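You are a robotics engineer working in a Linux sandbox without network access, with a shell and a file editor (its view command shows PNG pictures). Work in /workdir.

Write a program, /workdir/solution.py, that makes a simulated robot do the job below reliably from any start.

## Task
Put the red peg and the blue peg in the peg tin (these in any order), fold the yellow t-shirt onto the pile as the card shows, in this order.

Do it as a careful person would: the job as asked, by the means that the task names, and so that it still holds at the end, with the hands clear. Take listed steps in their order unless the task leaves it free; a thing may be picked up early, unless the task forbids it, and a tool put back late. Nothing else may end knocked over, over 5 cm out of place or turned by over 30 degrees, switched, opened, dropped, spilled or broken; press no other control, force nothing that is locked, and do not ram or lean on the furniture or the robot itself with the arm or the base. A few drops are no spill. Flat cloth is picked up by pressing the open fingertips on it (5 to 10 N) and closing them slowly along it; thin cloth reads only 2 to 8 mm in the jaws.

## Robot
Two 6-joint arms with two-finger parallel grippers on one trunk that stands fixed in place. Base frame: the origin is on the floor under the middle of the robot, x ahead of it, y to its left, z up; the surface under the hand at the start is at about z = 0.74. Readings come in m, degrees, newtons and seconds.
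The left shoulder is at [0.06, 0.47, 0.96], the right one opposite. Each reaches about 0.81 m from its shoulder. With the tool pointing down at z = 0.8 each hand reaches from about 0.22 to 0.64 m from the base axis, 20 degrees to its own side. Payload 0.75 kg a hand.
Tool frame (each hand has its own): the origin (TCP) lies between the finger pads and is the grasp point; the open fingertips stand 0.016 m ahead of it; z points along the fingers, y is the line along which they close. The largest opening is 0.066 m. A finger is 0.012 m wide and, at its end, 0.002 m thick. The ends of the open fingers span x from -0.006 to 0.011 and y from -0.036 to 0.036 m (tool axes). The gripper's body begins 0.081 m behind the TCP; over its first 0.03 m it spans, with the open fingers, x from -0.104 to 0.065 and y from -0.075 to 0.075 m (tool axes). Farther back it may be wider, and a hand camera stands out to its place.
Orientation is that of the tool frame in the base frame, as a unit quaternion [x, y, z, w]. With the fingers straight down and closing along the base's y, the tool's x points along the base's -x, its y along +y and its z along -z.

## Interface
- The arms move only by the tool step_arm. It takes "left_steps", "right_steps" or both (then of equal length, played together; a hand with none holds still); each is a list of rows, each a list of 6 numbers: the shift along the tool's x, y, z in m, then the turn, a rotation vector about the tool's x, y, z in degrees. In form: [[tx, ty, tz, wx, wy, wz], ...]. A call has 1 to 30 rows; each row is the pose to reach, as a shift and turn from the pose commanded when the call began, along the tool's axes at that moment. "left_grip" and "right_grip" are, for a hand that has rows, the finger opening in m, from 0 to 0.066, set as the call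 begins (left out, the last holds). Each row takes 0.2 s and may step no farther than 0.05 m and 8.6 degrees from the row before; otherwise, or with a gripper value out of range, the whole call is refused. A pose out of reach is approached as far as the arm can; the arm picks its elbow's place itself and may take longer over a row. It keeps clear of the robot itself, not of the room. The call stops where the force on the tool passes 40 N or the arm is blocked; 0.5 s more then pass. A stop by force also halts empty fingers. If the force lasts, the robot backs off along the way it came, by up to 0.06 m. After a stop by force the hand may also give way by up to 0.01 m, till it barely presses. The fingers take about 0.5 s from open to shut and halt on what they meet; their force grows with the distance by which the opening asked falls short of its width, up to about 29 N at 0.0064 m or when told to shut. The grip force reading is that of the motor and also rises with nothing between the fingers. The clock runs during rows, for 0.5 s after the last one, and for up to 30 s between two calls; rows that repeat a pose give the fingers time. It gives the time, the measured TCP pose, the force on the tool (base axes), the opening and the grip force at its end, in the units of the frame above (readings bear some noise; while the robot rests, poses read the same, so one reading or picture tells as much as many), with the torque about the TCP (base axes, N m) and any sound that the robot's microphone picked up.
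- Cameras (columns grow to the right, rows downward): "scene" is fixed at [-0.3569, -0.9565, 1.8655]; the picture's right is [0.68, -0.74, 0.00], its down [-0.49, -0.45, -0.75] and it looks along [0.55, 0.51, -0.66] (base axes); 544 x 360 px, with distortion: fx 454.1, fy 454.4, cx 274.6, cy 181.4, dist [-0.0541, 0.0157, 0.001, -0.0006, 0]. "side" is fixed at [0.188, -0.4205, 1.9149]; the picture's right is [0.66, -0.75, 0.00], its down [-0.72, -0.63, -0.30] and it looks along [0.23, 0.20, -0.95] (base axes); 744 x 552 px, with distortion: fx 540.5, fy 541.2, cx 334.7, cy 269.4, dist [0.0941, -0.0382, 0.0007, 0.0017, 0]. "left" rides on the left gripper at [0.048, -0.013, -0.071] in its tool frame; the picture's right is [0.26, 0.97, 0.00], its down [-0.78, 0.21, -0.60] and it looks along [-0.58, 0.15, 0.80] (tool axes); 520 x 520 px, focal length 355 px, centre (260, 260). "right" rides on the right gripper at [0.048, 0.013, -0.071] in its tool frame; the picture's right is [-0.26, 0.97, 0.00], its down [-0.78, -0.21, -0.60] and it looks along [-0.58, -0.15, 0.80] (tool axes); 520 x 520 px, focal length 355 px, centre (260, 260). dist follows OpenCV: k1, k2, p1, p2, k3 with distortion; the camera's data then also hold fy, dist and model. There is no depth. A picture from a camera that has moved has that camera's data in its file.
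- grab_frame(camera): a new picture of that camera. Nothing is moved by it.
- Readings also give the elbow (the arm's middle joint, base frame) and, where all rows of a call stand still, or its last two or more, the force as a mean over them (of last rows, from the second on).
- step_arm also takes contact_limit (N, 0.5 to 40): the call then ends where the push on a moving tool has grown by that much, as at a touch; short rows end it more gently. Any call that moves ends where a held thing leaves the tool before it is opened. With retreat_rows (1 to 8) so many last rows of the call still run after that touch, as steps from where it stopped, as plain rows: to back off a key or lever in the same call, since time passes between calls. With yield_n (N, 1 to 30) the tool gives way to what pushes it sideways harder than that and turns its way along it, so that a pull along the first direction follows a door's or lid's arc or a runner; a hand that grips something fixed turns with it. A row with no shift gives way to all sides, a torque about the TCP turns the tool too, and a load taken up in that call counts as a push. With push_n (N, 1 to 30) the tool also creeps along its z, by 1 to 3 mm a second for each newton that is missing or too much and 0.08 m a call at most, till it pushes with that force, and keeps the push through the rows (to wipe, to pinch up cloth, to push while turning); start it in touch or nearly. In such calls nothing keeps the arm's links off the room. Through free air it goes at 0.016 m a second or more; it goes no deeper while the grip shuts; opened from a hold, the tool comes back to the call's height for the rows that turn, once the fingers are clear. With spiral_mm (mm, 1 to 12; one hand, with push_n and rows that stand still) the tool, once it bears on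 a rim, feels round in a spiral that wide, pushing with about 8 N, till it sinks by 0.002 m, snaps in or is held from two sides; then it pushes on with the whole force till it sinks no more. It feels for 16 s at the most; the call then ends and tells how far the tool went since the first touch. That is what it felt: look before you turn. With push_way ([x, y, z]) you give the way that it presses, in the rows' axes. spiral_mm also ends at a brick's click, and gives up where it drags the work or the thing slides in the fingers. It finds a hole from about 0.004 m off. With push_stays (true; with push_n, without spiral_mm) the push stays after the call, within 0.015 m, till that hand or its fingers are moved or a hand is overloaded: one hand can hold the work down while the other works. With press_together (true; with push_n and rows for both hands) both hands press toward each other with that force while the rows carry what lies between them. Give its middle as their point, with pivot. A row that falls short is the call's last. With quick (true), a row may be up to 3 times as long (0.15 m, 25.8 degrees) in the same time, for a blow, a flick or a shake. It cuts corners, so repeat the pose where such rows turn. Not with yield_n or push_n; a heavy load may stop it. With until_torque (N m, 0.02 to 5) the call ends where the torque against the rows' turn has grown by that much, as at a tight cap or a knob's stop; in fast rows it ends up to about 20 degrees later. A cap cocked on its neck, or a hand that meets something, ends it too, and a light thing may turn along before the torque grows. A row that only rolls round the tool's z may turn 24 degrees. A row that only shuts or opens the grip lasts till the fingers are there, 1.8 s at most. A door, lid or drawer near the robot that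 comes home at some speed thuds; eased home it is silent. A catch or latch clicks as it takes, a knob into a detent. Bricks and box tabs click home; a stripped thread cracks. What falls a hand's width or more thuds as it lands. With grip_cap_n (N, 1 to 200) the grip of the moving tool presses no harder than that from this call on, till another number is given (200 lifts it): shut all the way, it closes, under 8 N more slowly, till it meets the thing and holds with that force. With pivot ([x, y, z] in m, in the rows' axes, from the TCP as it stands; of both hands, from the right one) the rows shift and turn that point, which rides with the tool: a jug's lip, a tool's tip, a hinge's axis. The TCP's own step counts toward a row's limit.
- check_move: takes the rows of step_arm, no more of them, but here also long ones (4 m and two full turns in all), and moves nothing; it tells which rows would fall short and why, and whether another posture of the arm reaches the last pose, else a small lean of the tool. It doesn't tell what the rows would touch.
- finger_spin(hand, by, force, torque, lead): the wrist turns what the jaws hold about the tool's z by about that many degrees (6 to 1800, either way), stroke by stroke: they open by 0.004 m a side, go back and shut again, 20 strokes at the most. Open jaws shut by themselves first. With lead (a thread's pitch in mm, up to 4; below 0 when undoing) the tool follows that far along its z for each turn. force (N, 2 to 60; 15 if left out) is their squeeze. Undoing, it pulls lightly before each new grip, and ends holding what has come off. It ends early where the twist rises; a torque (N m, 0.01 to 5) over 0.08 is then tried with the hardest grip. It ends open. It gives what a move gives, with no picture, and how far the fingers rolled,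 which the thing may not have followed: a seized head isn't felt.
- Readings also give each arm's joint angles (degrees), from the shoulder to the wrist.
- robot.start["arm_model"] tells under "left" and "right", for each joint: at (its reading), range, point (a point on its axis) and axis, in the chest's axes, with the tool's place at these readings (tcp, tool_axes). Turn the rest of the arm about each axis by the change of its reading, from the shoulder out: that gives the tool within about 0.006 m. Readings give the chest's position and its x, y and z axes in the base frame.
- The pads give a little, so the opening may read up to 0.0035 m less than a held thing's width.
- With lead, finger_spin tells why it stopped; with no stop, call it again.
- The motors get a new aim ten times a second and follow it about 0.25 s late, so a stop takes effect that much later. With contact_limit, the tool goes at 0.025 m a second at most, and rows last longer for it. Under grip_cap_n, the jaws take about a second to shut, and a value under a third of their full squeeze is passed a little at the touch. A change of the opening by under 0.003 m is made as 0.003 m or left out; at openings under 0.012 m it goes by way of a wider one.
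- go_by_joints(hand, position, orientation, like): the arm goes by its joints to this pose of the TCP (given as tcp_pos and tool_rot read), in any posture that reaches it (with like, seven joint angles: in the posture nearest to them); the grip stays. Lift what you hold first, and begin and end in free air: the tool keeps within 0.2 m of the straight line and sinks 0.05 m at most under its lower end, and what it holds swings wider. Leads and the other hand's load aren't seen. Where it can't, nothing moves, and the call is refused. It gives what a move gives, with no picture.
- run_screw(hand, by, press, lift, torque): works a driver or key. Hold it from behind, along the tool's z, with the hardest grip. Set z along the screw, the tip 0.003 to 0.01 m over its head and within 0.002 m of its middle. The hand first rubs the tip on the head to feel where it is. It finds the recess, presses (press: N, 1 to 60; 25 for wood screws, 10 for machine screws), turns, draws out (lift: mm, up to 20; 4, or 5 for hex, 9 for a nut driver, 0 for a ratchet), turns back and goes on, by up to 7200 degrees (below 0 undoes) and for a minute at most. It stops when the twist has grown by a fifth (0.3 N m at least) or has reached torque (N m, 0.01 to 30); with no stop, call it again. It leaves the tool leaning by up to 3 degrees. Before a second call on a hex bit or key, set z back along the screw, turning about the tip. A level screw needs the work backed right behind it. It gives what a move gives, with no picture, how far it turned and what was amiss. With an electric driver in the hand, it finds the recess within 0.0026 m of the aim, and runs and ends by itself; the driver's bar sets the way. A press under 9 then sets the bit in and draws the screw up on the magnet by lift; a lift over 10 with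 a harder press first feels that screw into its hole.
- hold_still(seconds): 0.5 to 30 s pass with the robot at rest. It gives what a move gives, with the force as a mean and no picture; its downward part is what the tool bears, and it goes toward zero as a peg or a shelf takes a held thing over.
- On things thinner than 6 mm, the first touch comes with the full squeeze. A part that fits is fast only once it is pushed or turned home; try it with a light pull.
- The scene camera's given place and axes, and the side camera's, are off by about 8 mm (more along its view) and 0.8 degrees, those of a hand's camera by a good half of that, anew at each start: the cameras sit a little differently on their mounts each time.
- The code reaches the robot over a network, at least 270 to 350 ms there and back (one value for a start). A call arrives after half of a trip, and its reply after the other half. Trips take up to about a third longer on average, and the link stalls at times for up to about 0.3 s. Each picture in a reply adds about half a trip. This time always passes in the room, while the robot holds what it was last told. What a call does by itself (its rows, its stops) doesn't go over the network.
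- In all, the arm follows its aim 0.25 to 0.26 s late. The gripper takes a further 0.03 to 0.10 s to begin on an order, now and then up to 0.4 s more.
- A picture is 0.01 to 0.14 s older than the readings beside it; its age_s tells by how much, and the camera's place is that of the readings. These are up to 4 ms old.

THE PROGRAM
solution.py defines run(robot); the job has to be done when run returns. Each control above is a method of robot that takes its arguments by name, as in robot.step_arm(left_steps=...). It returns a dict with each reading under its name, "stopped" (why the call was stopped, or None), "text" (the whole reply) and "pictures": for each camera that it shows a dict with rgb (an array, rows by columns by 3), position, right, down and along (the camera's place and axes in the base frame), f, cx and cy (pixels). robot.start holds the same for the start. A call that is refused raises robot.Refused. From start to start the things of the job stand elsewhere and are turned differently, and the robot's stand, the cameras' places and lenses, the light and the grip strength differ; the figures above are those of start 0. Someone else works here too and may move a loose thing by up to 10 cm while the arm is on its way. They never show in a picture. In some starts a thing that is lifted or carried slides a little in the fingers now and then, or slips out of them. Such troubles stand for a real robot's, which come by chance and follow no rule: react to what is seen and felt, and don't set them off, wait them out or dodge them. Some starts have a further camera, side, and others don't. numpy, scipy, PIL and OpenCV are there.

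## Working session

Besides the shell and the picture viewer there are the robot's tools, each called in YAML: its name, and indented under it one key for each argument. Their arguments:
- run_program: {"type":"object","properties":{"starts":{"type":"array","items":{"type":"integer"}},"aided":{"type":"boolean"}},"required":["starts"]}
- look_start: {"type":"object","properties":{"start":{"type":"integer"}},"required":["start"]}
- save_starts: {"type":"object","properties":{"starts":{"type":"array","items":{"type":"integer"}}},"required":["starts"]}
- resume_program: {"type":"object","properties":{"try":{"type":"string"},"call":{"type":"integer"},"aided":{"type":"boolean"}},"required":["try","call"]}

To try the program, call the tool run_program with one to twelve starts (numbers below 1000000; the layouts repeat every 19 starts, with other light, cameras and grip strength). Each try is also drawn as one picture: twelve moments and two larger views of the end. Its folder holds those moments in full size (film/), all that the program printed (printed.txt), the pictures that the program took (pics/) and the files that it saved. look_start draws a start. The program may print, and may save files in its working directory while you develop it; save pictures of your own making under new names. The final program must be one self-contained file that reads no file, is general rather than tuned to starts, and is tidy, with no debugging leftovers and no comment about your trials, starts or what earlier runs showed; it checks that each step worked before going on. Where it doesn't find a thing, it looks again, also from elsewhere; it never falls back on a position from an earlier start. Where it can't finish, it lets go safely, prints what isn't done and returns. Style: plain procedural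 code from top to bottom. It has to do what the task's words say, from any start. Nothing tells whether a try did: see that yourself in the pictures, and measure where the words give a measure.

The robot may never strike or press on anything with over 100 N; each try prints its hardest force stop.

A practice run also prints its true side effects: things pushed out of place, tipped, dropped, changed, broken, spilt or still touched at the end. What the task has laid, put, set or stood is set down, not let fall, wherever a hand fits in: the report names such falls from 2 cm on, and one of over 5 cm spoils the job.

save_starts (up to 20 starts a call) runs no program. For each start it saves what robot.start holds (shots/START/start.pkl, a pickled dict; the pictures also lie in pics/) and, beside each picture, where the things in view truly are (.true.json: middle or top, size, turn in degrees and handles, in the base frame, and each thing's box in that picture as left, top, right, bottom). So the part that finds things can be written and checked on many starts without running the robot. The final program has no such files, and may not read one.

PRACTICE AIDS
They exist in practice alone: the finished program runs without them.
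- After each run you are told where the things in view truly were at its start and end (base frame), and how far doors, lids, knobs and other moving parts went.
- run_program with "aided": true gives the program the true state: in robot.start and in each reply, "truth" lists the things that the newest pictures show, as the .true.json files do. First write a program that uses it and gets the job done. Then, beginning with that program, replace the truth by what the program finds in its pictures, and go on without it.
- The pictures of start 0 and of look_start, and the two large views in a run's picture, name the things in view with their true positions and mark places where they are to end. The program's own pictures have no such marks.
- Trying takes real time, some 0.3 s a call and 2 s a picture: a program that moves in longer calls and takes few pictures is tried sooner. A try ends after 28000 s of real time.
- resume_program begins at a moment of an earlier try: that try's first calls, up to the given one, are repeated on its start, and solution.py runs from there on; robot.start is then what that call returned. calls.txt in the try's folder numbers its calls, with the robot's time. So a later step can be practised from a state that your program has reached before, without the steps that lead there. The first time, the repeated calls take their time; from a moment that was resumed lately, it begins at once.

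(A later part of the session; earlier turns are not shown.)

```bash
cd /workdir; cat src/e_shirt.py
```

```text
# ---------------------------------------------------------------- shirt

FOLD_LINE = 0.086                               # the sides fold this far from the shirt's middle
CORNER_TRAVEL = 0.139                           # a corner of the hem is carried this far inward
HEM_TRAVEL = 0.34                               # and its middle this far toward the collar
# The hem's way: share of the distance, height, tilt of the hand.
HEM_WAY = [(0.04, 0.025, 3), (0.2, 0.07, -12), (0.4, 0.125, -25), (0.6, 0.145, -25), (0.8, 0.125, -20),
           (0.93, 0.08, -10), (1, 0.03, 0)]
# The pinched edge's way in turning over: up (share of the width, height), then across the pile (place, height).
TURN_RISE = [(0, 0.005), (0.08, 0.03), (0.35, 0.08), (0.7, 0.128), (1, 0.155)]
TURN_ACROSS = [(0.115, 0.145), (0.02, 0.12), (-0.04, 0.092)]
TURN_DISTANCE = 0.27                            # between the middles of the folded shirt and the pile before that
FOLDED_SIZE = np.array([0.218, 0.18])
TOLERANCE = 0.025


def arc(start, end, first, last, rise, count):
    """Fingertip poses along a half ellipse from one point to another."""
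    shares = np.linspace(0, 1, count + 1)[1:]
    return [tips_at(start + (end - start) * (1 - np.cos(np.pi * s)) / 2 + UP * rise * np.sin(np.pi * s),
                    between(first, last, (1 - np.cos(np.pi * s)) / 2)) for s in shares]


def holds_cloth():
    return gap("right") > 0.0012


def carry(path, step):
    """Takes the pinched cloth along a path, going on more slowly after a stop.  Tells whether it is still held."""
    for _ in range(3):
        if move("right", path, step=step):
            break
        nearest = int(np.argmin([np.linalg.norm(position - reading("right")[0]) for position, _ in path]))
        path, step = path[min(nearest + 1, len(path) - 1):], 0.6 * step
    return holds_cloth()


def let_go(shift, opening):
    """Opens the right hand a little and brushes the fingers off the cloth."""
    position, orientation = aim("right")
    move("right", [(position, orientation), (position + shift, orientation)], step=0.011, grip=opening)
    position, orientation = aim("right")
    move("right", [(position + UP * 0.05, orientation)], step=0.03)


def survey(pose, u, distance):
    return look("right", on(pose, u, 0), distance, pose[2] + 8)


def close_edge(edge, outward, orientation, z):
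    """Looks at an edge of the cloth from just over it and gives where it really is."""
    view = hover("right", edge - 0.015 * way(outward), orientation, 0.065)
    offset = edge_offset(view, edge, outward, z)
    return edge if offset is None else edge + offset * way(outward)


def pinch_edge(edge, inward, orientation, follow, stages):
    """With one finger on the table just outside an edge and one on the cloth, scoops up all its layers.

    While the fingers close, the hand follows the inner one by this share.  Gives the point where they meet.
    """
    across = orientation[:, 1] * -np.sign(orientation[:, 1] @ inward)

    def outer_tip(width):
        return edge + inward * ((OPEN - width) * -(across @ inward) * follow - 0.008)

    def stance(width, offset):
        return tips_at(outer_tip(width) - across * width / 2 + offset, orientation)

    move("right", [stance(OPEN, UP * 0.03)], grip=OPEN)
    offset = press(*stance(OPEN, 0), 5.5)
    for width in stages:
        move("right", [stance(width, offset)], step=0.02, grip=width)
        offset = offset + UP * softness(edge) * max(state["reply"]["right_force"][2] - 15, 0)
    move("right", [stance(0.006, offset)], step=0.02, grip=0.0, hold=2)
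    return outer_tip(0.006)


def pinch_flat(grip, inward, orientation):
    """Lays the open fingertips astride a flat edge, sweeps the outer one in to `grip` and pinches there."""
    position = tips_at(grip - 0.02 * inward, orientation)[0]
    move("right", [(position + UP * 0.03, orientation)], grip=0.04)
    offset = press(position, orientation, 6)
    move("right", [(position + offset + 0.02 * inward, orientation)], step=0.007, hold=1)
    move("right", [], grip=0.0, hold=3)
    if not holds_cloth():
        let_go(UP * 0.02, 0.04)
        return False
    return True


def slide(pose, goal, u, v, height):
    """Lays the open fingertips on the cloth at (u, v) and slides it over the table from one pose to another."""
    start, end = on(pose, u, v, height), on(goal, u, v, height)
    first, last = upright("right", [start, start + UP * 0.05], pose[2]), upright("right", [end], goal[2])
    travel("right", *tips_at(start + UP * 0.045, first))
    move("right", [tips_at(start, first)], step=0.012)
    end = end + 0.008 * (end - start) / max(np.linalg.norm(end - start), 0.02)
    move("right", [tips_at(end, last)], step=0.02, hold=1)
    move("right", [tips_at(end + UP * 0.045, last)], step=0.025)


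def over_sleeve(shirt, side):
    """A close view of a sleeve.  side: 1 left, -1 right."""
    heading = shirt[2] + SLEEVE_ANGLE * side
    point = on(shirt, *SLEEVE_GRIP * [1, side]) + 0.02 * way(heading + 90 * side) - 0.03 * way(heading)
    return hover("right", point, upright("right", [point + UP * 0.1], heading), 0.1)


def locate_shirt():
    """Finds the open shirt, and calibrates the right wrist on it."""
    for spot in ((0.42, -0.25), (0.45, -0.1), (0.45, -0.4), (0.55, -0.25)):
        shirt = find_shirt(look("right", at_height(spot, TABLE), 0.5, 12))
        if shirt is None:
            continue
        close = over_sleeve(shirt, -1)
        near = find_sleeve(close, shirt, -1)
        if near is None:
            continue
        left = look("right", on(near, 0.26, 0.19), 0.3)
        above = survey(near, 0.2, 0.48)
        far = find_shirt(above)
        if far is not None:
            return calibrate([above, close, left], far, near, "yellow", SHIRT, TABLE + 0.002)
    return None


def locate_pile(pile=None):
    """Finds the pile from near by, and first from high above if need be."""
    for spot in (None, (0.44, -0.66), (0.44, -0.52), (0.5, -0.8), (0.58, -0.6)):
        if spot is not None:
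            pile = find_pile(look("right", at_height(spot, TABLE), 0.42))
        if pile is not None:
            pile = find_pile(look("right", at_height(pile, PILE_TOP), 0.3, pile[2] + 5))
        if pile is not None:
            return pile
    return None


def fold_corner(shirt, side):
    """Takes a corner of the hem to just beyond the shirt's middle."""
    inward = way(shirt[2] - 90 * side)
    edge = on(shirt, 0.035, 0.167 * side)
    first = upright("right", [edge + UP * z + inward * d for z in (-0.01, 0.06) for d in (0, 0.03)], shirt[2])
    for _ in range(3):
        grip = close_edge(edge, shirt[2] + 90 * side, first, TABLE + 0.002) + 0.025 * inward
        if pinch_flat(grip, inward, first):
            end = grip + CORNER_TRAVEL * inward + UP * 0.015
            held = carry(arc(grip + UP * 0.006, end, first, upright("right", [end + 0.03 * inward], shirt[2]), 0.03, 6), 0.02)
            let_go(0.03 * inward + UP * 0.004, 0.02)
            return held
    return False


def fold_sleeve(shirt, side):
    """Lays a sleeve, which has swung toward the hem with its corner, on the shirt's middle."""
    seen = turned(shirt, NECK * [1, side], 17 * side)
    for _ in range(3):
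        found = find_sleeve(over_sleeve(seen, side), seen, side, range(-18, 19, 3))
        if found is None:
            continue
        seen = found
        heading = seen[2] + SLEEVE_ANGLE * side
        grip, inward = on(seen, *SLEEVE_GRIP * [1, side]), way(heading - 90 * side)
        first = upright("right", [grip - UP * 0.015 - inward * d for d in (0, 0.02)], heading)
        if pinch_flat(grip, inward, first):
            reach = SLEEVE_GRIP[1] - FOLD_LINE
            end = on(shirt, SLEEVE_GRIP[0] - 0.005, (FOLD_LINE - reach + 0.02) * side, 0.017)
            beyond, brush = end + 0.008 * way(shirt[2]) + UP * 0.007, 0.03 * way(shirt[2] - 90 * side) + UP * 0.004
            last = upright("right", [beyond, end + brush], shirt[2] - SLEEVE_ANGLE * side)
            held = carry(arc(grip + UP * 0.008, beyond, first, last, 0.4 * reach, 8) + [tips_at(end, last)], 0.02)
            let_go(brush, 0.02)
            return held
    return False


def working_place(shirt, pile):
    """Where the half folded shirt should lie so that its left sleeve and its hem are within reach."""
    goal = shirt.copy()
    corners = to_base(pile, FOLDED)
    while (np.linalg.norm(to_base(goal, (0.28, 0.175)) - SHOULDER["right"][:2]) > 0.675
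           and to_own(goal, corners)[:, 1].max() < -0.15):
        goal[1] -= 0.005
    return goal


def gather(strip, u, amount):
    """Draws the hem toward the collar by pushing up a loose pleat, while the front finger holds the cloth at u."""
    front, along = on(strip, u, 0, 0.004), way(strip[2])
    orientation = upright("right", [front - 0.04 * along], strip[2], -90)
    travel("right", *tips_at(front - along * OPEN / 2 + UP * 0.04, orientation))
    offset = press(*tips_at(front - along * OPEN / 2, orientation), 5.5)
    for width in (OPEN - amount / 2, OPEN - amount):
        move("right", [tips_at(front - along * width / 2 + offset, orientation)], step=0.02, grip=width)
    move("right", [tips_at(front - along * width / 2 + UP * 0.05, orientation)], step=0.02)


def close_hem(hem, heading):
    over = upright("right", [hem + 0.015 * way(heading) + UP * 0.065], heading, -90)
    return close_edge(hem, heading + 180, over, TABLE + 0.004)


def fold_hem_up(strip, length):
    """Pinches the hem's middle and rolls it forward, low over the shirt, to the shoulders."""
    hem, along = on(strip, -length / 2, 0.004, 0.001), way(strip[2])
    end = on(strip, HEM_TRAVEL - length / 2, 0.009, 0.001)
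    pleat = -0.045 + 0.5 * (0.28 - hem[0])
    for limit in (0.272, 0.26, 0.25):
        if hem[0] > limit:
            break
        gather(strip, pleat, min(0.284 - hem[0], 0.045))
        hem, pleat = close_hem(hem + along * min(0.275 - hem[0], 0.035), strip[2]), pleat - 0.03
    for _ in range(3):
        hem = close_hem(hem, strip[2])
        first = upright("right", [hem + (OPEN / 2 - 0.017) * along], strip[2], -90, 7)
        grip = pinch_edge(hem, along, first, 0.8, OPEN * np.array([0.8, 0.6, 0.4, 0.25]))
        if gap("right") > 0.002:
            break
        let_go(UP * 0.02, 0.05)
    else:
        return False

    def stop(share, height, tilt):
        point = grip + (end - (grip - hem) - grip) * share + UP * height
        return tips_at(point, upright("right", [point, point + 0.03 * along], strip[2], -90, tilt))

    held = carry([stop(*knot) for knot in HEM_WAY[:3]], 0.03)
    end = end - along * np.clip(18 * (gap("right") - 0.007), 0, 0.04)       # a thick pinch holds more of the length
    held = held and carry([stop(*knot) for knot in HEM_WAY[3:]], 0.03)
    beyond = end - (grip - hem) + 0.05 * along + UP * 0.032
    last = upright("right", [beyond, beyond + UP * 0.05], strip[2], -90)
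    move("right", [aim("right"), tips_at(beyond, last)], step=0.011, grip=0.025)
    move("right", [tips_at(beyond + UP * 0.05, last)], step=0.03)
    return held


def comb(packet, height):
    """Draws the open fingertips just over the folded shirt toward its collar, to lay flat what stands up."""
    points = [on(packet, u, 0, height + z) for u, z in ((-0.11, 0.045), (-0.08, 0.022), (-0.05, 0.008), (-0.02, 0.0),
                                                         (0.015, 0.0), (0.055, 0.0), (0.1, 0.0), (0.115, 0.04))]
    points = [point for point in points if point[0] > 0.21]
    orientation = upright("right", points, packet[2])
    travel("right", *tips_at(points[0], orientation))
    for point in points[1:]:
        trail = state["right"][0] - reading("right")[0]
        move("right", [tips_at(point + trail, orientation)], step=0.015)


def turning_place(pile, table_edge):
    """Where the folded shirt should lie before it is turned over: square with the pile, on its left."""
    goal = np.array([*to_base(pile, (0, TURN_DISTANCE)), pile[2]])
    goal[0] += max(0.0, table_edge - to_base(goal, FOLDED)[:, 0].min())
    return goal


def turning_path(packet, width, depth, pile, tilt, slant):
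    """Tool poses that stand the folded shirt up on its right edge and draw it, turned over, onto the pile.

    depth: how far inside its left edge it is pinched.  slant: how far the fingers lean back at the end.
    """
    pinch, edge = 0.0004 * slant, -width / 2 - 0.003 - 0.0005 * slant
    stops = [(on(packet, pinch, -width / 2 + (width - depth) * (1 - share), z), packet[2], -20 + (20 + slant) * share)
             for share, z in TURN_RISE]
    stops += [(on(pile, pinch + 0.006, v, z), pile[2], slant)
              for v, z in TURN_ACROSS + [(edge + depth, 0.06), (edge - 0.015, 0.07)]]
    return [tips_at(point, leaning(facing(heading, tilt), heading + 90, lean)) for point, heading, lean in stops]


def turn_onto_pile(packet, width, pile):
    """Pinches the folded shirt's left edge, swings it up and over, and lays it down across the pile."""
    for tilt, slant in sorted(product(range(0, 34, 3), (18, 12, 6, 0)), key=lambda pair: 1.5 * pair[0] - pair[1]):
        path = turning_path(packet, width, 0.028, pile, tilt, slant)
        if all(feasible("right", *pose) for pose in path):
            break
    position, first = path[0]
    pinch, inward = to_own(packet, position + TIP * first[:, 2])[0], way(packet[2] - 90)
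    for _ in range(3):
        edge = close_edge(on(packet, pinch, width / 2, 0.001), packet[2] + 90, first, TABLE + 0.008)
        grip = pinch_edge(edge, inward, first, 0.7, [0.05, 0.035, 0.022])
        if gap("right") > 0.004:
            break
        let_go(UP * 0.02, OPEN)
    else:
        return False
    packet = np.array([*to_base((edge[0], edge[1], packet[2]), (-pinch, -width / 2)), packet[2]])
    path = turning_path(packet, width, (grip - edge) @ inward, pile, tilt, slant)
    held = carry(path[1:-1], 0.03)
    let_go(path[-1][0] - path[-2][0], 0.035)
    return held


def bring_to(packet, goal):
    """Slides the folded shirt till it lies near a pose.  Gives its pose and size, or None."""
    for attempt in range(4):
        found = measure_cloth(survey(packet, 0, 0.36), TABLE + 0.012, packet)
        if found is None:
            return None
        packet, size, _ = found
        if (np.linalg.norm(goal[:2] - packet[:2]) < 0.03 and abs(goal[2] - packet[2]) < 10) or attempt == 3:
            return packet, size
        slide(packet, goal, 0, 0, 0.006)
        packet = goal


def fold_sides_in(shirt, pile):
    """Gives the pose and size of the strip that this leaves, or None."""
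    if not (fold_corner(shirt, -1) and fold_sleeve(shirt, -1)):
        return None
    for attempt in range(3):
        shirt = find_shirt(look("right", on(shirt, 0.19, 0.05), 0.48, shirt[2] + 8), -0.04)
        if shirt is None:
            return None
        goal = working_place(shirt, pile)
        if np.linalg.norm(goal[:2] - shirt[:2]) < 0.018 or attempt == 2:
            break
        for u in (0.33, 0.11):
            slide(shirt, goal, u, -0.04, -0.002)
        shirt = goal
    if not (fold_corner(shirt, 1) and fold_sleeve(shirt, 1)):
        return None
    strip = np.array([*to_base(shirt, (0.22, 0)), shirt[2]])
    return measure_cloth(survey(strip, -0.03, 0.48), TABLE + 0.006, strip)


def fold_shirt():
    """Gives None when the shirt lies folded on the pile, else what is amiss."""
    shirt = locate_shirt()
    if shirt is None:
        return "the t-shirt was not found"
    pile = locate_pile()
    if pile is None:
        return "the pile was not found"

    found = fold_sides_in(shirt, pile)
    if found is None or found[1][1] > FOLDED_SIZE[1] + TOLERANCE:
        return "the t-shirt's sides are not folded in"
    strip, size, _ = found

    if not fold_hem_up(strip, size[0]):
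        return "the t-shirt's hem could not be held"
    goal = turning_place(pile, shirt[0] - 0.02)
    found = bring_to(np.array([*to_base(strip, (0.11, 0)), strip[2]]), goal)
    for height in (0.032, 0.027):
        if found is not None:
            comb(found[0], height)
            found = bring_to(found[0], goal)
    if found is None or np.any(found[1] > FOLDED_SIZE + 2 * TOLERANCE):
        return "the t-shirt's hem is not folded up"
    packet, size = found

    pile = locate_pile(pile)
    if pile is None:
        return "the pile was not found again"
    held = turn_onto_pile(packet, size[1], pile)
    found = measure_cloth(look("right", at_height(pile, PILE_TOP), 0.36, pile[2] + 5), PILE_TOP + 0.012, pile)
    if not held or found is None:
        return "the folded t-shirt is not on the pile"
    edges = np.abs(to_own(pile, found[0])) + np.abs(found[1] - FOLDED_SIZE) / 2
    if edges.max() > TOLERANCE or abs(found[0][2] - pile[2]) > 10:
        return "the folded t-shirt does not lie square on the pile"
    return None


# ---------------------------------------------------------------- the job

def park(hand):
    travel(hand, np.array([0.34, -0.43 * MIRROR[hand], 1.06]), facing(0))


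def run(robot):
    state.clear()
    state.update(robot=robot, reply=robot.start)
    for hand in SHOULDER:
        state[hand] = reading(hand)
        if hand in robot.start["pictures"]:
            make_view(hand, robot.start["pictures"][hand], *reading(hand))

    park("left")
    shirt = locate_shirt()
    park("right")
    if shirt is not None:
        calibrate_left(shirt)

    missing = put_pegs_in_tin()
    park("left")
    if missing:
        print("Not done: the tin lacks the " + " and the ".join(missing) + " peg, and the t-shirt is not folded.")
        return

    problem = fold_shirt()
    print("Done." if problem is None else "Not done: " + problem + ".")
```

```bash
cd /workdir; cat src/b_see.py src/c_move.py
```

```text
# ---------------------------------------------------------------- plane geometry

def unit(angle):
    return np.array([np.cos(np.radians(angle)), np.sin(np.radians(angle))])


def wrap(angle, period=360.0):
    return (angle + period / 2) % period - period / 2


def bearing(vector):
    return float(np.degrees(np.arctan2(vector[1], vector[0])))


def to_base(pose, points):
    """Base x, y of points given in the frame of a pose (x, y, heading)."""
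    return np.asarray(pose[:2]) + np.asarray(points, float) @ np.array([unit(pose[2]), unit(pose[2] + 90)])


def to_own(pose, points):
    return (np.asarray(points, float)[..., :2] - pose[:2]) @ np.array([unit(pose[2]), unit(pose[2] + 90)]).T


def turned(pose, point, angle):
    """A pose turned about a point of its own frame."""
    return np.array([*(to_base(pose, point) - to_base((0, 0, pose[2] + angle), point)), pose[2] + angle])


def at_height(xy, z):
    return np.array([xy[0], xy[1], z])


def on(pose, u, v, height=0.0):
    """The base point over a place given in a pose's frame."""
    return at_height(to_base(pose, (u, v)), TABLE + height)


def way(heading):
    return at_height(unit(heading), 0)


# ---------------------------------------------------------------- pictures

def finger_outlines(hand):
    return [f if hand == "right" else f * [-1, 1] + [519, 0] for f in FINGERS]


def locate_fingers(hand, grey):
    """Finds the dark, open fingertips in all pictures so far, and from them how the camera sits on its mount."""
    state[hand + "_brightest"] = np.maximum(state.get(hand + "_brightest", grey), grey)
    brightest = cv2.copyMakeBorder(state[hand + "_brightest"], 20, 20, 20, 20, cv2.BORDER_REPLICATE)
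    bell = cv2.getGaussianKernel(121, 30, cv2.CV_32F)
    outlines, rows, moved = [], [], []
    for outline, depth in zip(finger_outlines(hand), (0.1012, 0.0912)):
        col, row = outline[0] + 20
        shape = cv2.fillPoly(np.zeros((121, 121), np.float32), [(outline - outline[0] + 60).astype(np.int32)], 1)
        edge = (cv2.GaussianBlur(shape, (0, 0), 8) - cv2.GaussianBlur(shape, (0, 0), 1)) * (bell @ bell.T)
        match = cv2.matchTemplate(brightest[row - 115:row + 116, col - 115:col + 116], edge - edge.mean(), cv2.TM_CCORR)
        _, best, _, place = cv2.minMaxLoc(match)
        if best < 0.2 * np.abs(edge).sum():
            return
        shift = np.array(place) - 55
        outlines.append(outline + shift)
        x, y = (outlines[-1][0] - CENTRE) / FOCAL
        rows += [(-1, 0, x), (0, -1, y)]
        moved += list(shift * depth / FOCAL)
    state[hand + "_fingers"] = outlines
    state[hand + "_mount"] = np.linalg.lstsq(np.array(rows), np.array(moved), rcond=None)[0]


def wrist_error(hand, position, orientation):
    """The turn from the tool's orientation as it is read to the true one."""
    along = orientation[:, 2]
    across = at_height(unit(bearing(position - 0.2 * along - SHOULDER[hand]) + 90), 0)
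    turn = np.radians(state.get(hand + "_error", np.zeros(3))) @ np.array([across, np.cross(across, along), along])
    return Rotation.from_rotvec(turn).as_matrix()


def hulls(mask):
    """A mask with each of its larger patches filled out to its convex hull."""
    closed = cv2.morphologyEx(mask.astype(np.uint8), cv2.MORPH_CLOSE, np.ones((5, 5)))
    filled = np.zeros_like(closed)
    for contour in cv2.findContours(closed, cv2.RETR_EXTERNAL, cv2.CHAIN_APPROX_NONE)[0]:
        if len(contour) > 100:
            cv2.fillConvexPoly(filled, cv2.convexHull(contour), 1)
    return filled > 0


def make_view(hand, picture, position, orientation, is_open=True):
    """A picture with its camera's data and a layer for each colour: 1 where it is, -1 where not, 0 where hidden."""
    view = {"hand": hand, "tool": (position, orientation), "f": picture["f"], "centre": np.array([picture["cx"], picture["cy"]]),
            "axes": np.array([picture["right"], picture["down"], picture["along"]], float),
            "position": np.array(picture["position"], float), "rgb": picture["rgb"]}
    red, green, blue = cv2.split(cv2.GaussianBlur(picture["rgb"].astype(np.float32), (0, 0), 1.0) + 4)
    view["grey"] = np.log(red + green + blue)
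    free = np.ones(picture["rgb"].shape[:2], np.uint8)
    if is_open:
        locate_fingers(hand, view["grey"])
        for outline in state.get(hand + "_fingers", finger_outlines(hand)):
            cv2.fillPoly(free, [outline.astype(np.int32)], 0)
        free = cv2.erode(free, np.ones((17, 17) if hand + "_fingers" in state else (61, 61), np.uint8))
    else:
        cv2.fillPoly(free, [HELD_PEG.astype(np.int32)], 0)
    warm, gold = np.log(red / green), np.log(green / blue)
    lit = np.maximum(np.maximum(red, green), blue) > 30
    yellow, glare = gold - 0.7 * warm, green > 180                          # colours are paler in glare
    wood = max(np.median(np.append(yellow[(green > 120) & (gold > 0.17) & (yellow < 0.33)], 0.2)), 0.12)
    view["free"] = free.astype(np.float32)
    for name, mask in (("yellow", lit & (warm > -0.02) & np.where(glare, yellow > 0.1 + 1.5 * wood, (yellow > 0.4) & (gold > 0.5))),
                       ("red", lit & (warm > 0.55) & (warm - gold > 0.4)),
                       ("blue", lit & (warm + gold < -0.08) & (gold < 0)),
                       ("cool", lit & (warm + gold < 0.15)),
                       ("green", hulls((free > 0) & (green > 20) & (warm < 0.05) & (red < 190) & (gold > 0) & (gold < 0.6)
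                                       & (gold - warm > 0.09)))):
        view[name] = np.where(mask, 1, -1).astype(np.float32) * view["free"]
    return view


def sample(view, layer, points, z):
    """A layer of the picture at base points x, y on the height z; 0 where it doesn't show them."""
    tcp, turn = view["tool"][0], wrist_error(view["hand"], *view["tool"])
    points = np.concatenate([points, np.full(points.shape[:-1] + (1,), z)], -1)
    rays = ((points - tcp) @ turn + tcp - view["position"]) @ view["axes"].T - state.get(view["hand"] + "_mount", 0)
    pixels = (view["centre"] - 0.5 + view["f"] * rays[..., :2] / np.maximum(rays[..., 2:], 1e-3)).astype(np.float32)
    return cv2.remap(view[layer], np.clip(pixels, -9, 9999), None, cv2.INTER_LINEAR)


def plane(pose, reach, step):
    """A grid of base points around a pose, along its axes, and the same in its own frame."""
    reach = np.broadcast_to(reach, 2)
    own = np.stack(np.meshgrid(*[np.arange(-round(r / step), round(r / step) + 1) * step for r in reach],
                               indexing="ij"), -1)
    return to_base(pose, own), own


def search_outline(view, layer, outline, z, guess, shift, turns, step, left_of=-1.0):
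    """Best pose of an outline within `shift` of a guess, turned by one of `turns`.

    Only its part left of `left_of` counts.  Also gives how well the picture agrees with it (-1 to 1)
    and the share of it that the picture shows.
    """
    margin = 0.02
    half = np.round((np.abs(outline).max(0) + margin) / step).astype(int)
    inside = np.zeros(2 * half + 1, np.uint8)
    cv2.fillPoly(inside, [np.round((outline / step + half)[:, ::-1] * 16).astype(np.int32)], 1, shift=4)
    around = cv2.distanceTransform(1 - inside, cv2.DIST_L2, 3) < margin / step
    shape = np.where(inside > 0, 1, -1.0 * around).astype(np.float32)
    shape[:, (np.arange(shape.shape[1]) - half[1]) * step < left_of] = 0
    best = None
    for heading in guess[2] + np.array(turns, float):
        points, _ = plane((guess[0], guess[1], heading), (half + round(shift / step)) * step, step)
        seen = sample(view, layer, points, z)
        agree = cv2.matchTemplate(seen, shape, cv2.TM_CCORR)
        shown = cv2.matchTemplate(np.abs(seen), np.abs(shape), cv2.TM_CCORR)
        _, score, _, (col, row) = cv2.minMaxLoc(agree - (0.5 if shift > 0.05 else 0.9) * shown)
        if best is None or score > best[0]:
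            best = (score, np.array([*points[row + half[0], col + half[1]], heading]), agree[row, col], shown[row, col])
    return best[1], best[2] / max(best[3], 1), best[3] / np.abs(shape).sum()


def fit_outline(views, layer, outline, z, pose, left_of=-1.0, freedom=1, wrists=([],)):
    """Pulls an outline from a nearby pose onto the edges in the views.

    `freedom` tells which of x, y and heading may change.
    With first guesses `wrists`, the wrist's error (pitch, side, roll) is fitted along with it and kept.
    """
    edge = np.concatenate([np.linspace(a, b, int(np.linalg.norm(b - a) / 0.004) + 2)[:-1]
                           for a, b in zip(outline, np.roll(outline, -1, 0))])
    edge = edge[edge[:, 1] > left_of]
    for view in views:
        mask = (view[layer] > 0).astype(np.uint8)
        view["distance"] = cv2.distanceTransform(mask, cv2.DIST_L2, 5) - cv2.distanceTransform(1 - mask, cv2.DIST_L2, 5)
        view["clear"] = cv2.erode(view["free"], np.ones((9, 9)), borderValue=0)

    def posed(values):
        if len(values) > 3:
            state[views[0]["hand"] + "_error"] = values[3:]
        return pose + values[:3] * [0.01, 0.01, 1] * freedom

    def misfit(values):
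        points = to_base(posed(values), edge)[None]
        return np.concatenate([sample(v, "distance", points, z)[0] * (sample(v, "clear", points, z)[0] > 0.99)
                               * (v["position"][2] - z) / 0.4 for v in views] + [0.3 * values])

    def slopes(values):
        return np.stack([misfit(values + d) - misfit(values - d) for d in 0.1 * np.eye(len(values))], 1) / 0.2

    fits = []
    for wrist in wrists:
        rough = least_squares(misfit, np.append(np.zeros(3), wrist), slopes, loss="cauchy", f_scale=8, max_nfev=30)
        fits.append(least_squares(misfit, rough.x, slopes, loss="cauchy", f_scale=2, max_nfev=30))
    return posed(min(fits, key=lambda fit: fit.cost).x)


def calibrate(views, far, near, layer, outline, z):
    """Finds the wrist's error from an outline that seems to lie at `far` in the first view, from high up,
    and at `near` in the second, from close by.  Gives its true pose.
    """
    hand, high, low = views[0]["hand"], views[0]["tool"][0], views[1]["tool"][0]
    lean = np.degrees((far - near)[:2] / (high[2] - low[2]))
    azimuth = bearing(high - SHOULDER[hand])
    wrist = state.get(hand + "_error", np.zeros(3)) + [lean @ unit(azimuth), lean @ unit(azimuth + 90), 0]
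    guesses = [wrist] + [wrist * [0.5, 1, 1] + [0, 0, roll] for roll in (-4, 4)]
    return fit_outline(views, layer, outline, z, near, wrists=guesses)


def blobs(view, layer, z, centre, reach, step=0.002):
    """The connected patches of one colour around a place, as arrays of base points, largest first."""
    points, _ = plane((centre[0], centre[1], 0), reach, step)
    mask = cv2.morphologyEx((sample(view, layer, points, z) > 0).astype(np.uint8), cv2.MORPH_OPEN, np.ones((3, 3)))
    count, labels = cv2.connectedComponents(mask)
    return sorted((points[labels == k] for k in range(1, count)), key=len, reverse=True)


def find_shirt(view, left_of=-1.0):
    """Pose of the open shirt or of its left part (middle of the hem, heading to the collar), or None."""
    pose = search_outline(view, "yellow", SHIRT, TABLE, (0.3, -0.25, 0), 0.3, range(-40, 41, 5), 0.006, left_of)[0]
    pose, agree, shown = search_outline(view, "yellow", SHIRT, TABLE, pose, 0.05, range(-16, 17, 2), 0.004, left_of)
    return fit_outline([view], "yellow", SHIRT, TABLE + 0.002, pose, left_of) if agree > 0.75 and shown > 0.45 else None


def find_sleeve(view, shirt, side, turns=(0,)):
    """The pose of a shirt whose sleeve would lie as it does in a close view, or None."""
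    fits = [search_outline(view, "yellow", SHIRT, TABLE + 0.002, turned(shirt, SLEEVE_GRIP * [1, side], angle), 0.05, [0], 0.002)
            for angle in turns]
    pose, agree, _ = max(fits, key=lambda fit: fit[1])
    return fit_outline([view], "yellow", SHIRT, TABLE + 0.002, pose, freedom=(1, 1, len(turns) > 1)) if agree > 0.8 else None


def measure_cloth(view, z, guess):
    """The rectangle round the yellow cloth near a pose: its middle and heading, its size, and the cloth's points."""
    view["printed"] = np.maximum(view["yellow"], view["red"])
    patches = blobs(view, "printed", z, guess, 0.32)
    if not patches or len(patches[0]) < 3000:
        return None
    best = None
    for heading in guess[2] + np.arange(-30, 30.1, 0.5):
        low, high = np.percentile(to_own(np.array([0, 0, heading]), patches[0]), (1, 99), axis=0)
        if best is None or np.prod(high - low) < np.prod(best[1]):
            best = np.array([*to_base((0, 0, heading), (low + high) / 2), heading]), high - low
    return best[0], best[1] / 0.98, patches[0]


def edge_offset(view, point, outward, z):
    """How far beyond a point, in the direction `outward`, the yellow cloth ends; None if that doesn't show."""
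    points, own = plane((point[0], point[1], outward), (0.045, 0.015), 0.001)
    profile = sample(view, "yellow", points, z).mean(1)
    end = int(np.argmax(np.cumsum(profile)))
    return own[end, 0, 0] if profile[:end].sum() > 5 and profile[end:].sum() < -5 else None


def find_pile(view):
    """Pose of the folded shirt on top of the pile (middle, heading to the collar), or None."""
    z = PILE_TOP - 0.008
    pose = search_outline(view, "cool", FOLDED, z, (0.45, -0.6, 0), 0.35, range(-90, 90, 6), 0.006)[0]
    turns = [half + turn for half in (0, 180) for turn in range(-6, 7)]
    pose, agree, shown = search_outline(view, "cool", FOLDED, z, pose, 0.02, turns, 0.002)
    pose[2] = wrap(pose[2])
    return fit_outline([view], "cool", FOLDED, z, pose) if agree > 0.7 and shown > 0.5 else None


def find_tin(view, near, reach):
    """Pose of the tin's rim, or None."""
    pose = search_outline(view, "green", TIN, TIN_RIM, (near[0], near[1], 0), reach, range(0, 180, 8), 0.004)[0]
    pose, agree, shown = search_outline(view, "green", TIN, TIN_RIM, pose, 0.012, range(-8, 9), 0.001)
    return fit_outline([view], "green", TIN, TIN_RIM, pose) if agree > 0.6 and shown > 0.45 else None


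def find_peg(view, colour, near, reach):
    """Pose of a peg (middle, heading to its head) found by its coloured head and its two legs, or None."""
    z = PEG_TOP - 0.003
    heads = [b for b in blobs(view, colour, z, near, reach, 0.001) if 250 < len(b) < 1500]
    if not heads:
        return None
    head = heads[0]
    middle = head.mean(0)
    axis = bearing(np.linalg.eigh(np.cov(head.T))[1][:, 1])
    across = np.arange(-12, 13) * 0.001
    legs = np.cos(np.pi * (np.abs(across) - 0.004) / 0.004) * (np.abs(across) < 0.009)
    legs -= legs.mean()
    best = None
    for heading in [axis + half + turn for half in (0, 180) for turn in range(-16, 17, 2)]:
        points, _ = plane((*(middle - 0.043 * unit(heading)), heading), (0.02, 0.015), 0.001)
        shown = sample(view, "free", points, z).min(1) > 0.99
        if shown.sum() > 12:
            profile = np.median(sample(view, "grey", points, z)[shown], 0)
            score = np.correlate(profile, legs).max()
            if best is None or score > best[0]:
                best = (score, heading)
    if best is None or best[0] < 1.0:
        return None
    return np.array([*(middle - 0.027 * unit(best[1])), best[1]])


# ---------------------------------------------------------------- arms

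def facing(heading, tilt=0.0, roll=0.0):
    """Fingers down, closing across the heading; tilt swings their tips toward the heading."""
    return (Rotation.from_euler("ZY", [heading, -tilt], degrees=True).as_matrix() @ np.diag([-1.0, 1, -1])
            @ Rotation.from_euler("z", roll, degrees=True).as_matrix())


def leaning(orientation, direction, angle):
    """The same orientation with the fingertips swung toward a direction."""
    return Rotation.from_rotvec(np.radians(angle) * at_height(unit(direction - 90), 0)).as_matrix() @ orientation


def between(first, second, share):
    return first @ Rotation.from_rotvec(Rotation.from_matrix(first.T @ second).as_rotvec() * share).as_matrix()


def tips_at(point, orientation):
    """The tool's pose that puts the middle between its fingertips at a point."""
    return np.asarray(point, float) - TIP * orientation[:, 2], orientation


def as_read(hand, position, orientation):
    return position, wrist_error(hand, position, orientation).T @ orientation


def joint_angles(hand, position, orientation):
    """Shoulder, elbow and wrist pitch for a pose as it is read."""
    upper, fore = 0.3059, 0.3
    wrist = position - 0.2 * orientation[:, 2] - SHOULDER[hand]
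    radius = np.hypot(wrist[0], wrist[1])
    elbow = np.arccos(np.clip((wrist @ wrist - upper ** 2 - fore ** 2) / (2 * upper * fore), -1, 1))
    shoulder = np.arctan2(radius, wrist[2]) - np.arctan2(fore * np.sin(elbow), upper + fore * np.cos(elbow))
    forearm = at_height(wrist[:2] / radius * np.sin(shoulder + elbow), np.cos(shoulder + elbow))
    return np.degrees([shoulder, elbow, np.arccos(forearm @ orientation[:, 2])]) + [-11.3, 11.3, 0]


def feasible(hand, position, orientation):
    """Whether the arm reaches a pose with the gripper's body clear of the robot's stand."""
    read = as_read(hand, position, orientation)[1]
    shoulder, elbow, wrist = joint_angles(hand, position, read)
    corners = np.array([(x, y, -0.081) for x in (-0.104, 0.065) for y in (-0.075, 0.075)])
    body = np.concatenate([corners @ orientation.T, corners @ read.T]) + position
    return shoulder < 68 and elbow > 30 and wrist < 122 and bool(np.all((body[:, 0] > 0.175) | (body[:, 2] > 0.92)))


def upright(hand, points, heading, roll=0.0, tilt=0.0):
    """The orientation at a heading, as near to a tilt as may be, with which the fingertips reach all the points."""
    choices = [facing(heading, tilt + change, roll) for change in sorted(range(-20, 91), key=abs)]
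    return next((c for c in choices if all(feasible(hand, *tips_at(p, c)) for p in points)), choices[0])


def reading(hand):
    reply = state["reply"]
    return np.array(reply[hand + "_tcp_pos"]), Rotation.from_quat(reply[hand + "_tool_rot"]).as_matrix()


def aim(hand):
    """The pose last commanded."""
    position, orientation = state[hand]
    return position, wrist_error(hand, position, orientation) @ orientation


def gap(hand):
    return state["reply"][hand + "_finger_gap"]


def holds_peg():
    return 0.008 < gap("left") < 0.022


def move(hand, poses, step=0.045, grip=None, hold=0):
    """Takes the tool through poses, slowly where its joints have far to go.  Tells whether it got there."""
    rows = [state[hand]]
    for pose in poses:
        (p0, r0), (p1, r1) = rows[-1], as_read(hand, *pose)
        shares = np.linspace(0, 1, 21)
        joints = np.array([joint_angles(hand, p0 + (p1 - p0) * s, between(r0, r1, s)) for s in shares])
        least = max(np.linalg.norm(p1 - p0) / step, np.degrees(Rotation.from_matrix(r0.T @ r1).magnitude()) / 8.4) / 20
        cost = np.concatenate([[0], np.cumsum(np.maximum(np.abs(np.diff(joints[:, :2], axis=0)).max(1) / 8, least + 1e-9))])
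        count = max(1, int(np.ceil(cost[-1] - 1e-6)))
        rows += [(p0 + (p1 - p0) * s, between(r0, r1, s))
                 for s in np.interp(np.linspace(0, cost[-1], count + 1)[1:], cost, shares)]
    rows = (rows[1:] or rows) + rows[-1:] * hold
    for first in range(0, len(rows), 30):
        p0, r0 = state[hand]
        order = {hand + "_steps": [[*(r0.T @ (p - p0)).tolist(),
                                    *Rotation.from_matrix(r0.T @ r).as_rotvec(degrees=True).tolist()]
                                   for p, r in rows[first:first + 30]]}
        if grip is not None:
            order[hand + "_grip"] = float(grip)
        reply = state["reply"] = state["robot"].step_arm(**order)
        if reply["stopped"] or "out of reach" in reply["text"]:
            state[hand] = reading(hand)
            return False
        state[hand] = rows[first:first + 30][-1]
    return True


def travel(hand, position, orientation):
    """Goes to a pose by a way that stays well over the table and what is on it.  Empty fingers open."""
    here, turned = aim(hand)
    safe, grip = (TIN_RIM + 0.06, None) if hand == "left" and holds_peg() else (TABLE + 0.12, OPEN)
    stops = []
    if np.linalg.norm((position - here)[:2]) > 0.05 or position[2] > safe + 0.005:
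        if here[2] < safe - 0.01:
            stops.append((at_height(here[:2] - 0.02 * unit(bearing(here - SHOULDER[hand])), safe), turned))
        if position[2] < safe - 0.01:
            stops.append((at_height(position, safe), orientation))
    if not move(hand, stops + [(position, orientation)], grip=grip):
        move(hand, [(position, orientation)], step=0.025, grip=grip)


def lag(hand):
    """How far the tool is short of its command, sideways."""
    return at_height(state[hand][0] - reading(hand)[0], 0)


def softness(position):
    """How far the right hand gives way upward for each newton."""
    return np.sum((position - SHOULDER["right"])[:2] ** 2) / 210


def press(position, orientation, force):
    """Lowers the right hand, coming from just above, till it presses with this force at about this pose.

    Gives the offset from that pose that it is then aiming at.
    """
    move("right", [(position + UP * 0.012, orientation)], step=0.012)
    idle = state["reply"]["right_force"][2]
    offset = 0.7 * lag("right") - UP * 0.6 * force * softness(position)
    for _ in range(8):
        move("right", [(position + offset, orientation)], step=0.006)
        missing = force - max(state["reply"]["right_force"][2] - idle, 0)
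        if missing < 2:
            break
        offset = offset - UP * np.clip(missing * softness(position), 0.002, 0.008)
    return aim("right")[0] - position


def take_picture(hand):
    reply = state["reply"] = {**state["reply"], **state["robot"].grab_frame(camera=hand)}
    return make_view(hand, reply["pictures"][hand], *reading(hand), gap(hand) > OPEN - 0.003)


def look(hand, point, distance, heading=None):
    """Aims the hand's camera at a point, as nearly from above as the arm allows, and takes a picture."""
    heading = bearing(point - SHOULDER[hand]) if heading is None else heading
    offset = np.array([0.048 - 0.44 * distance, (0.013 - 0.115 * distance) * MIRROR[hand], 0.89 * distance - 0.071])
    for tilt in range(-20, 50, 3):
        orientation = facing(heading, tilt)
        if feasible(hand, point - orientation @ offset, orientation):
            break
    travel(hand, point - orientation @ offset, orientation)
    return take_picture(hand)


def hover(hand, point, orientation, height=0.06):
    """Holds the open fingertips over a point and takes a picture."""
    travel(hand, *tips_at(point + UP * height, orientation))
    return take_picture(hand)
```

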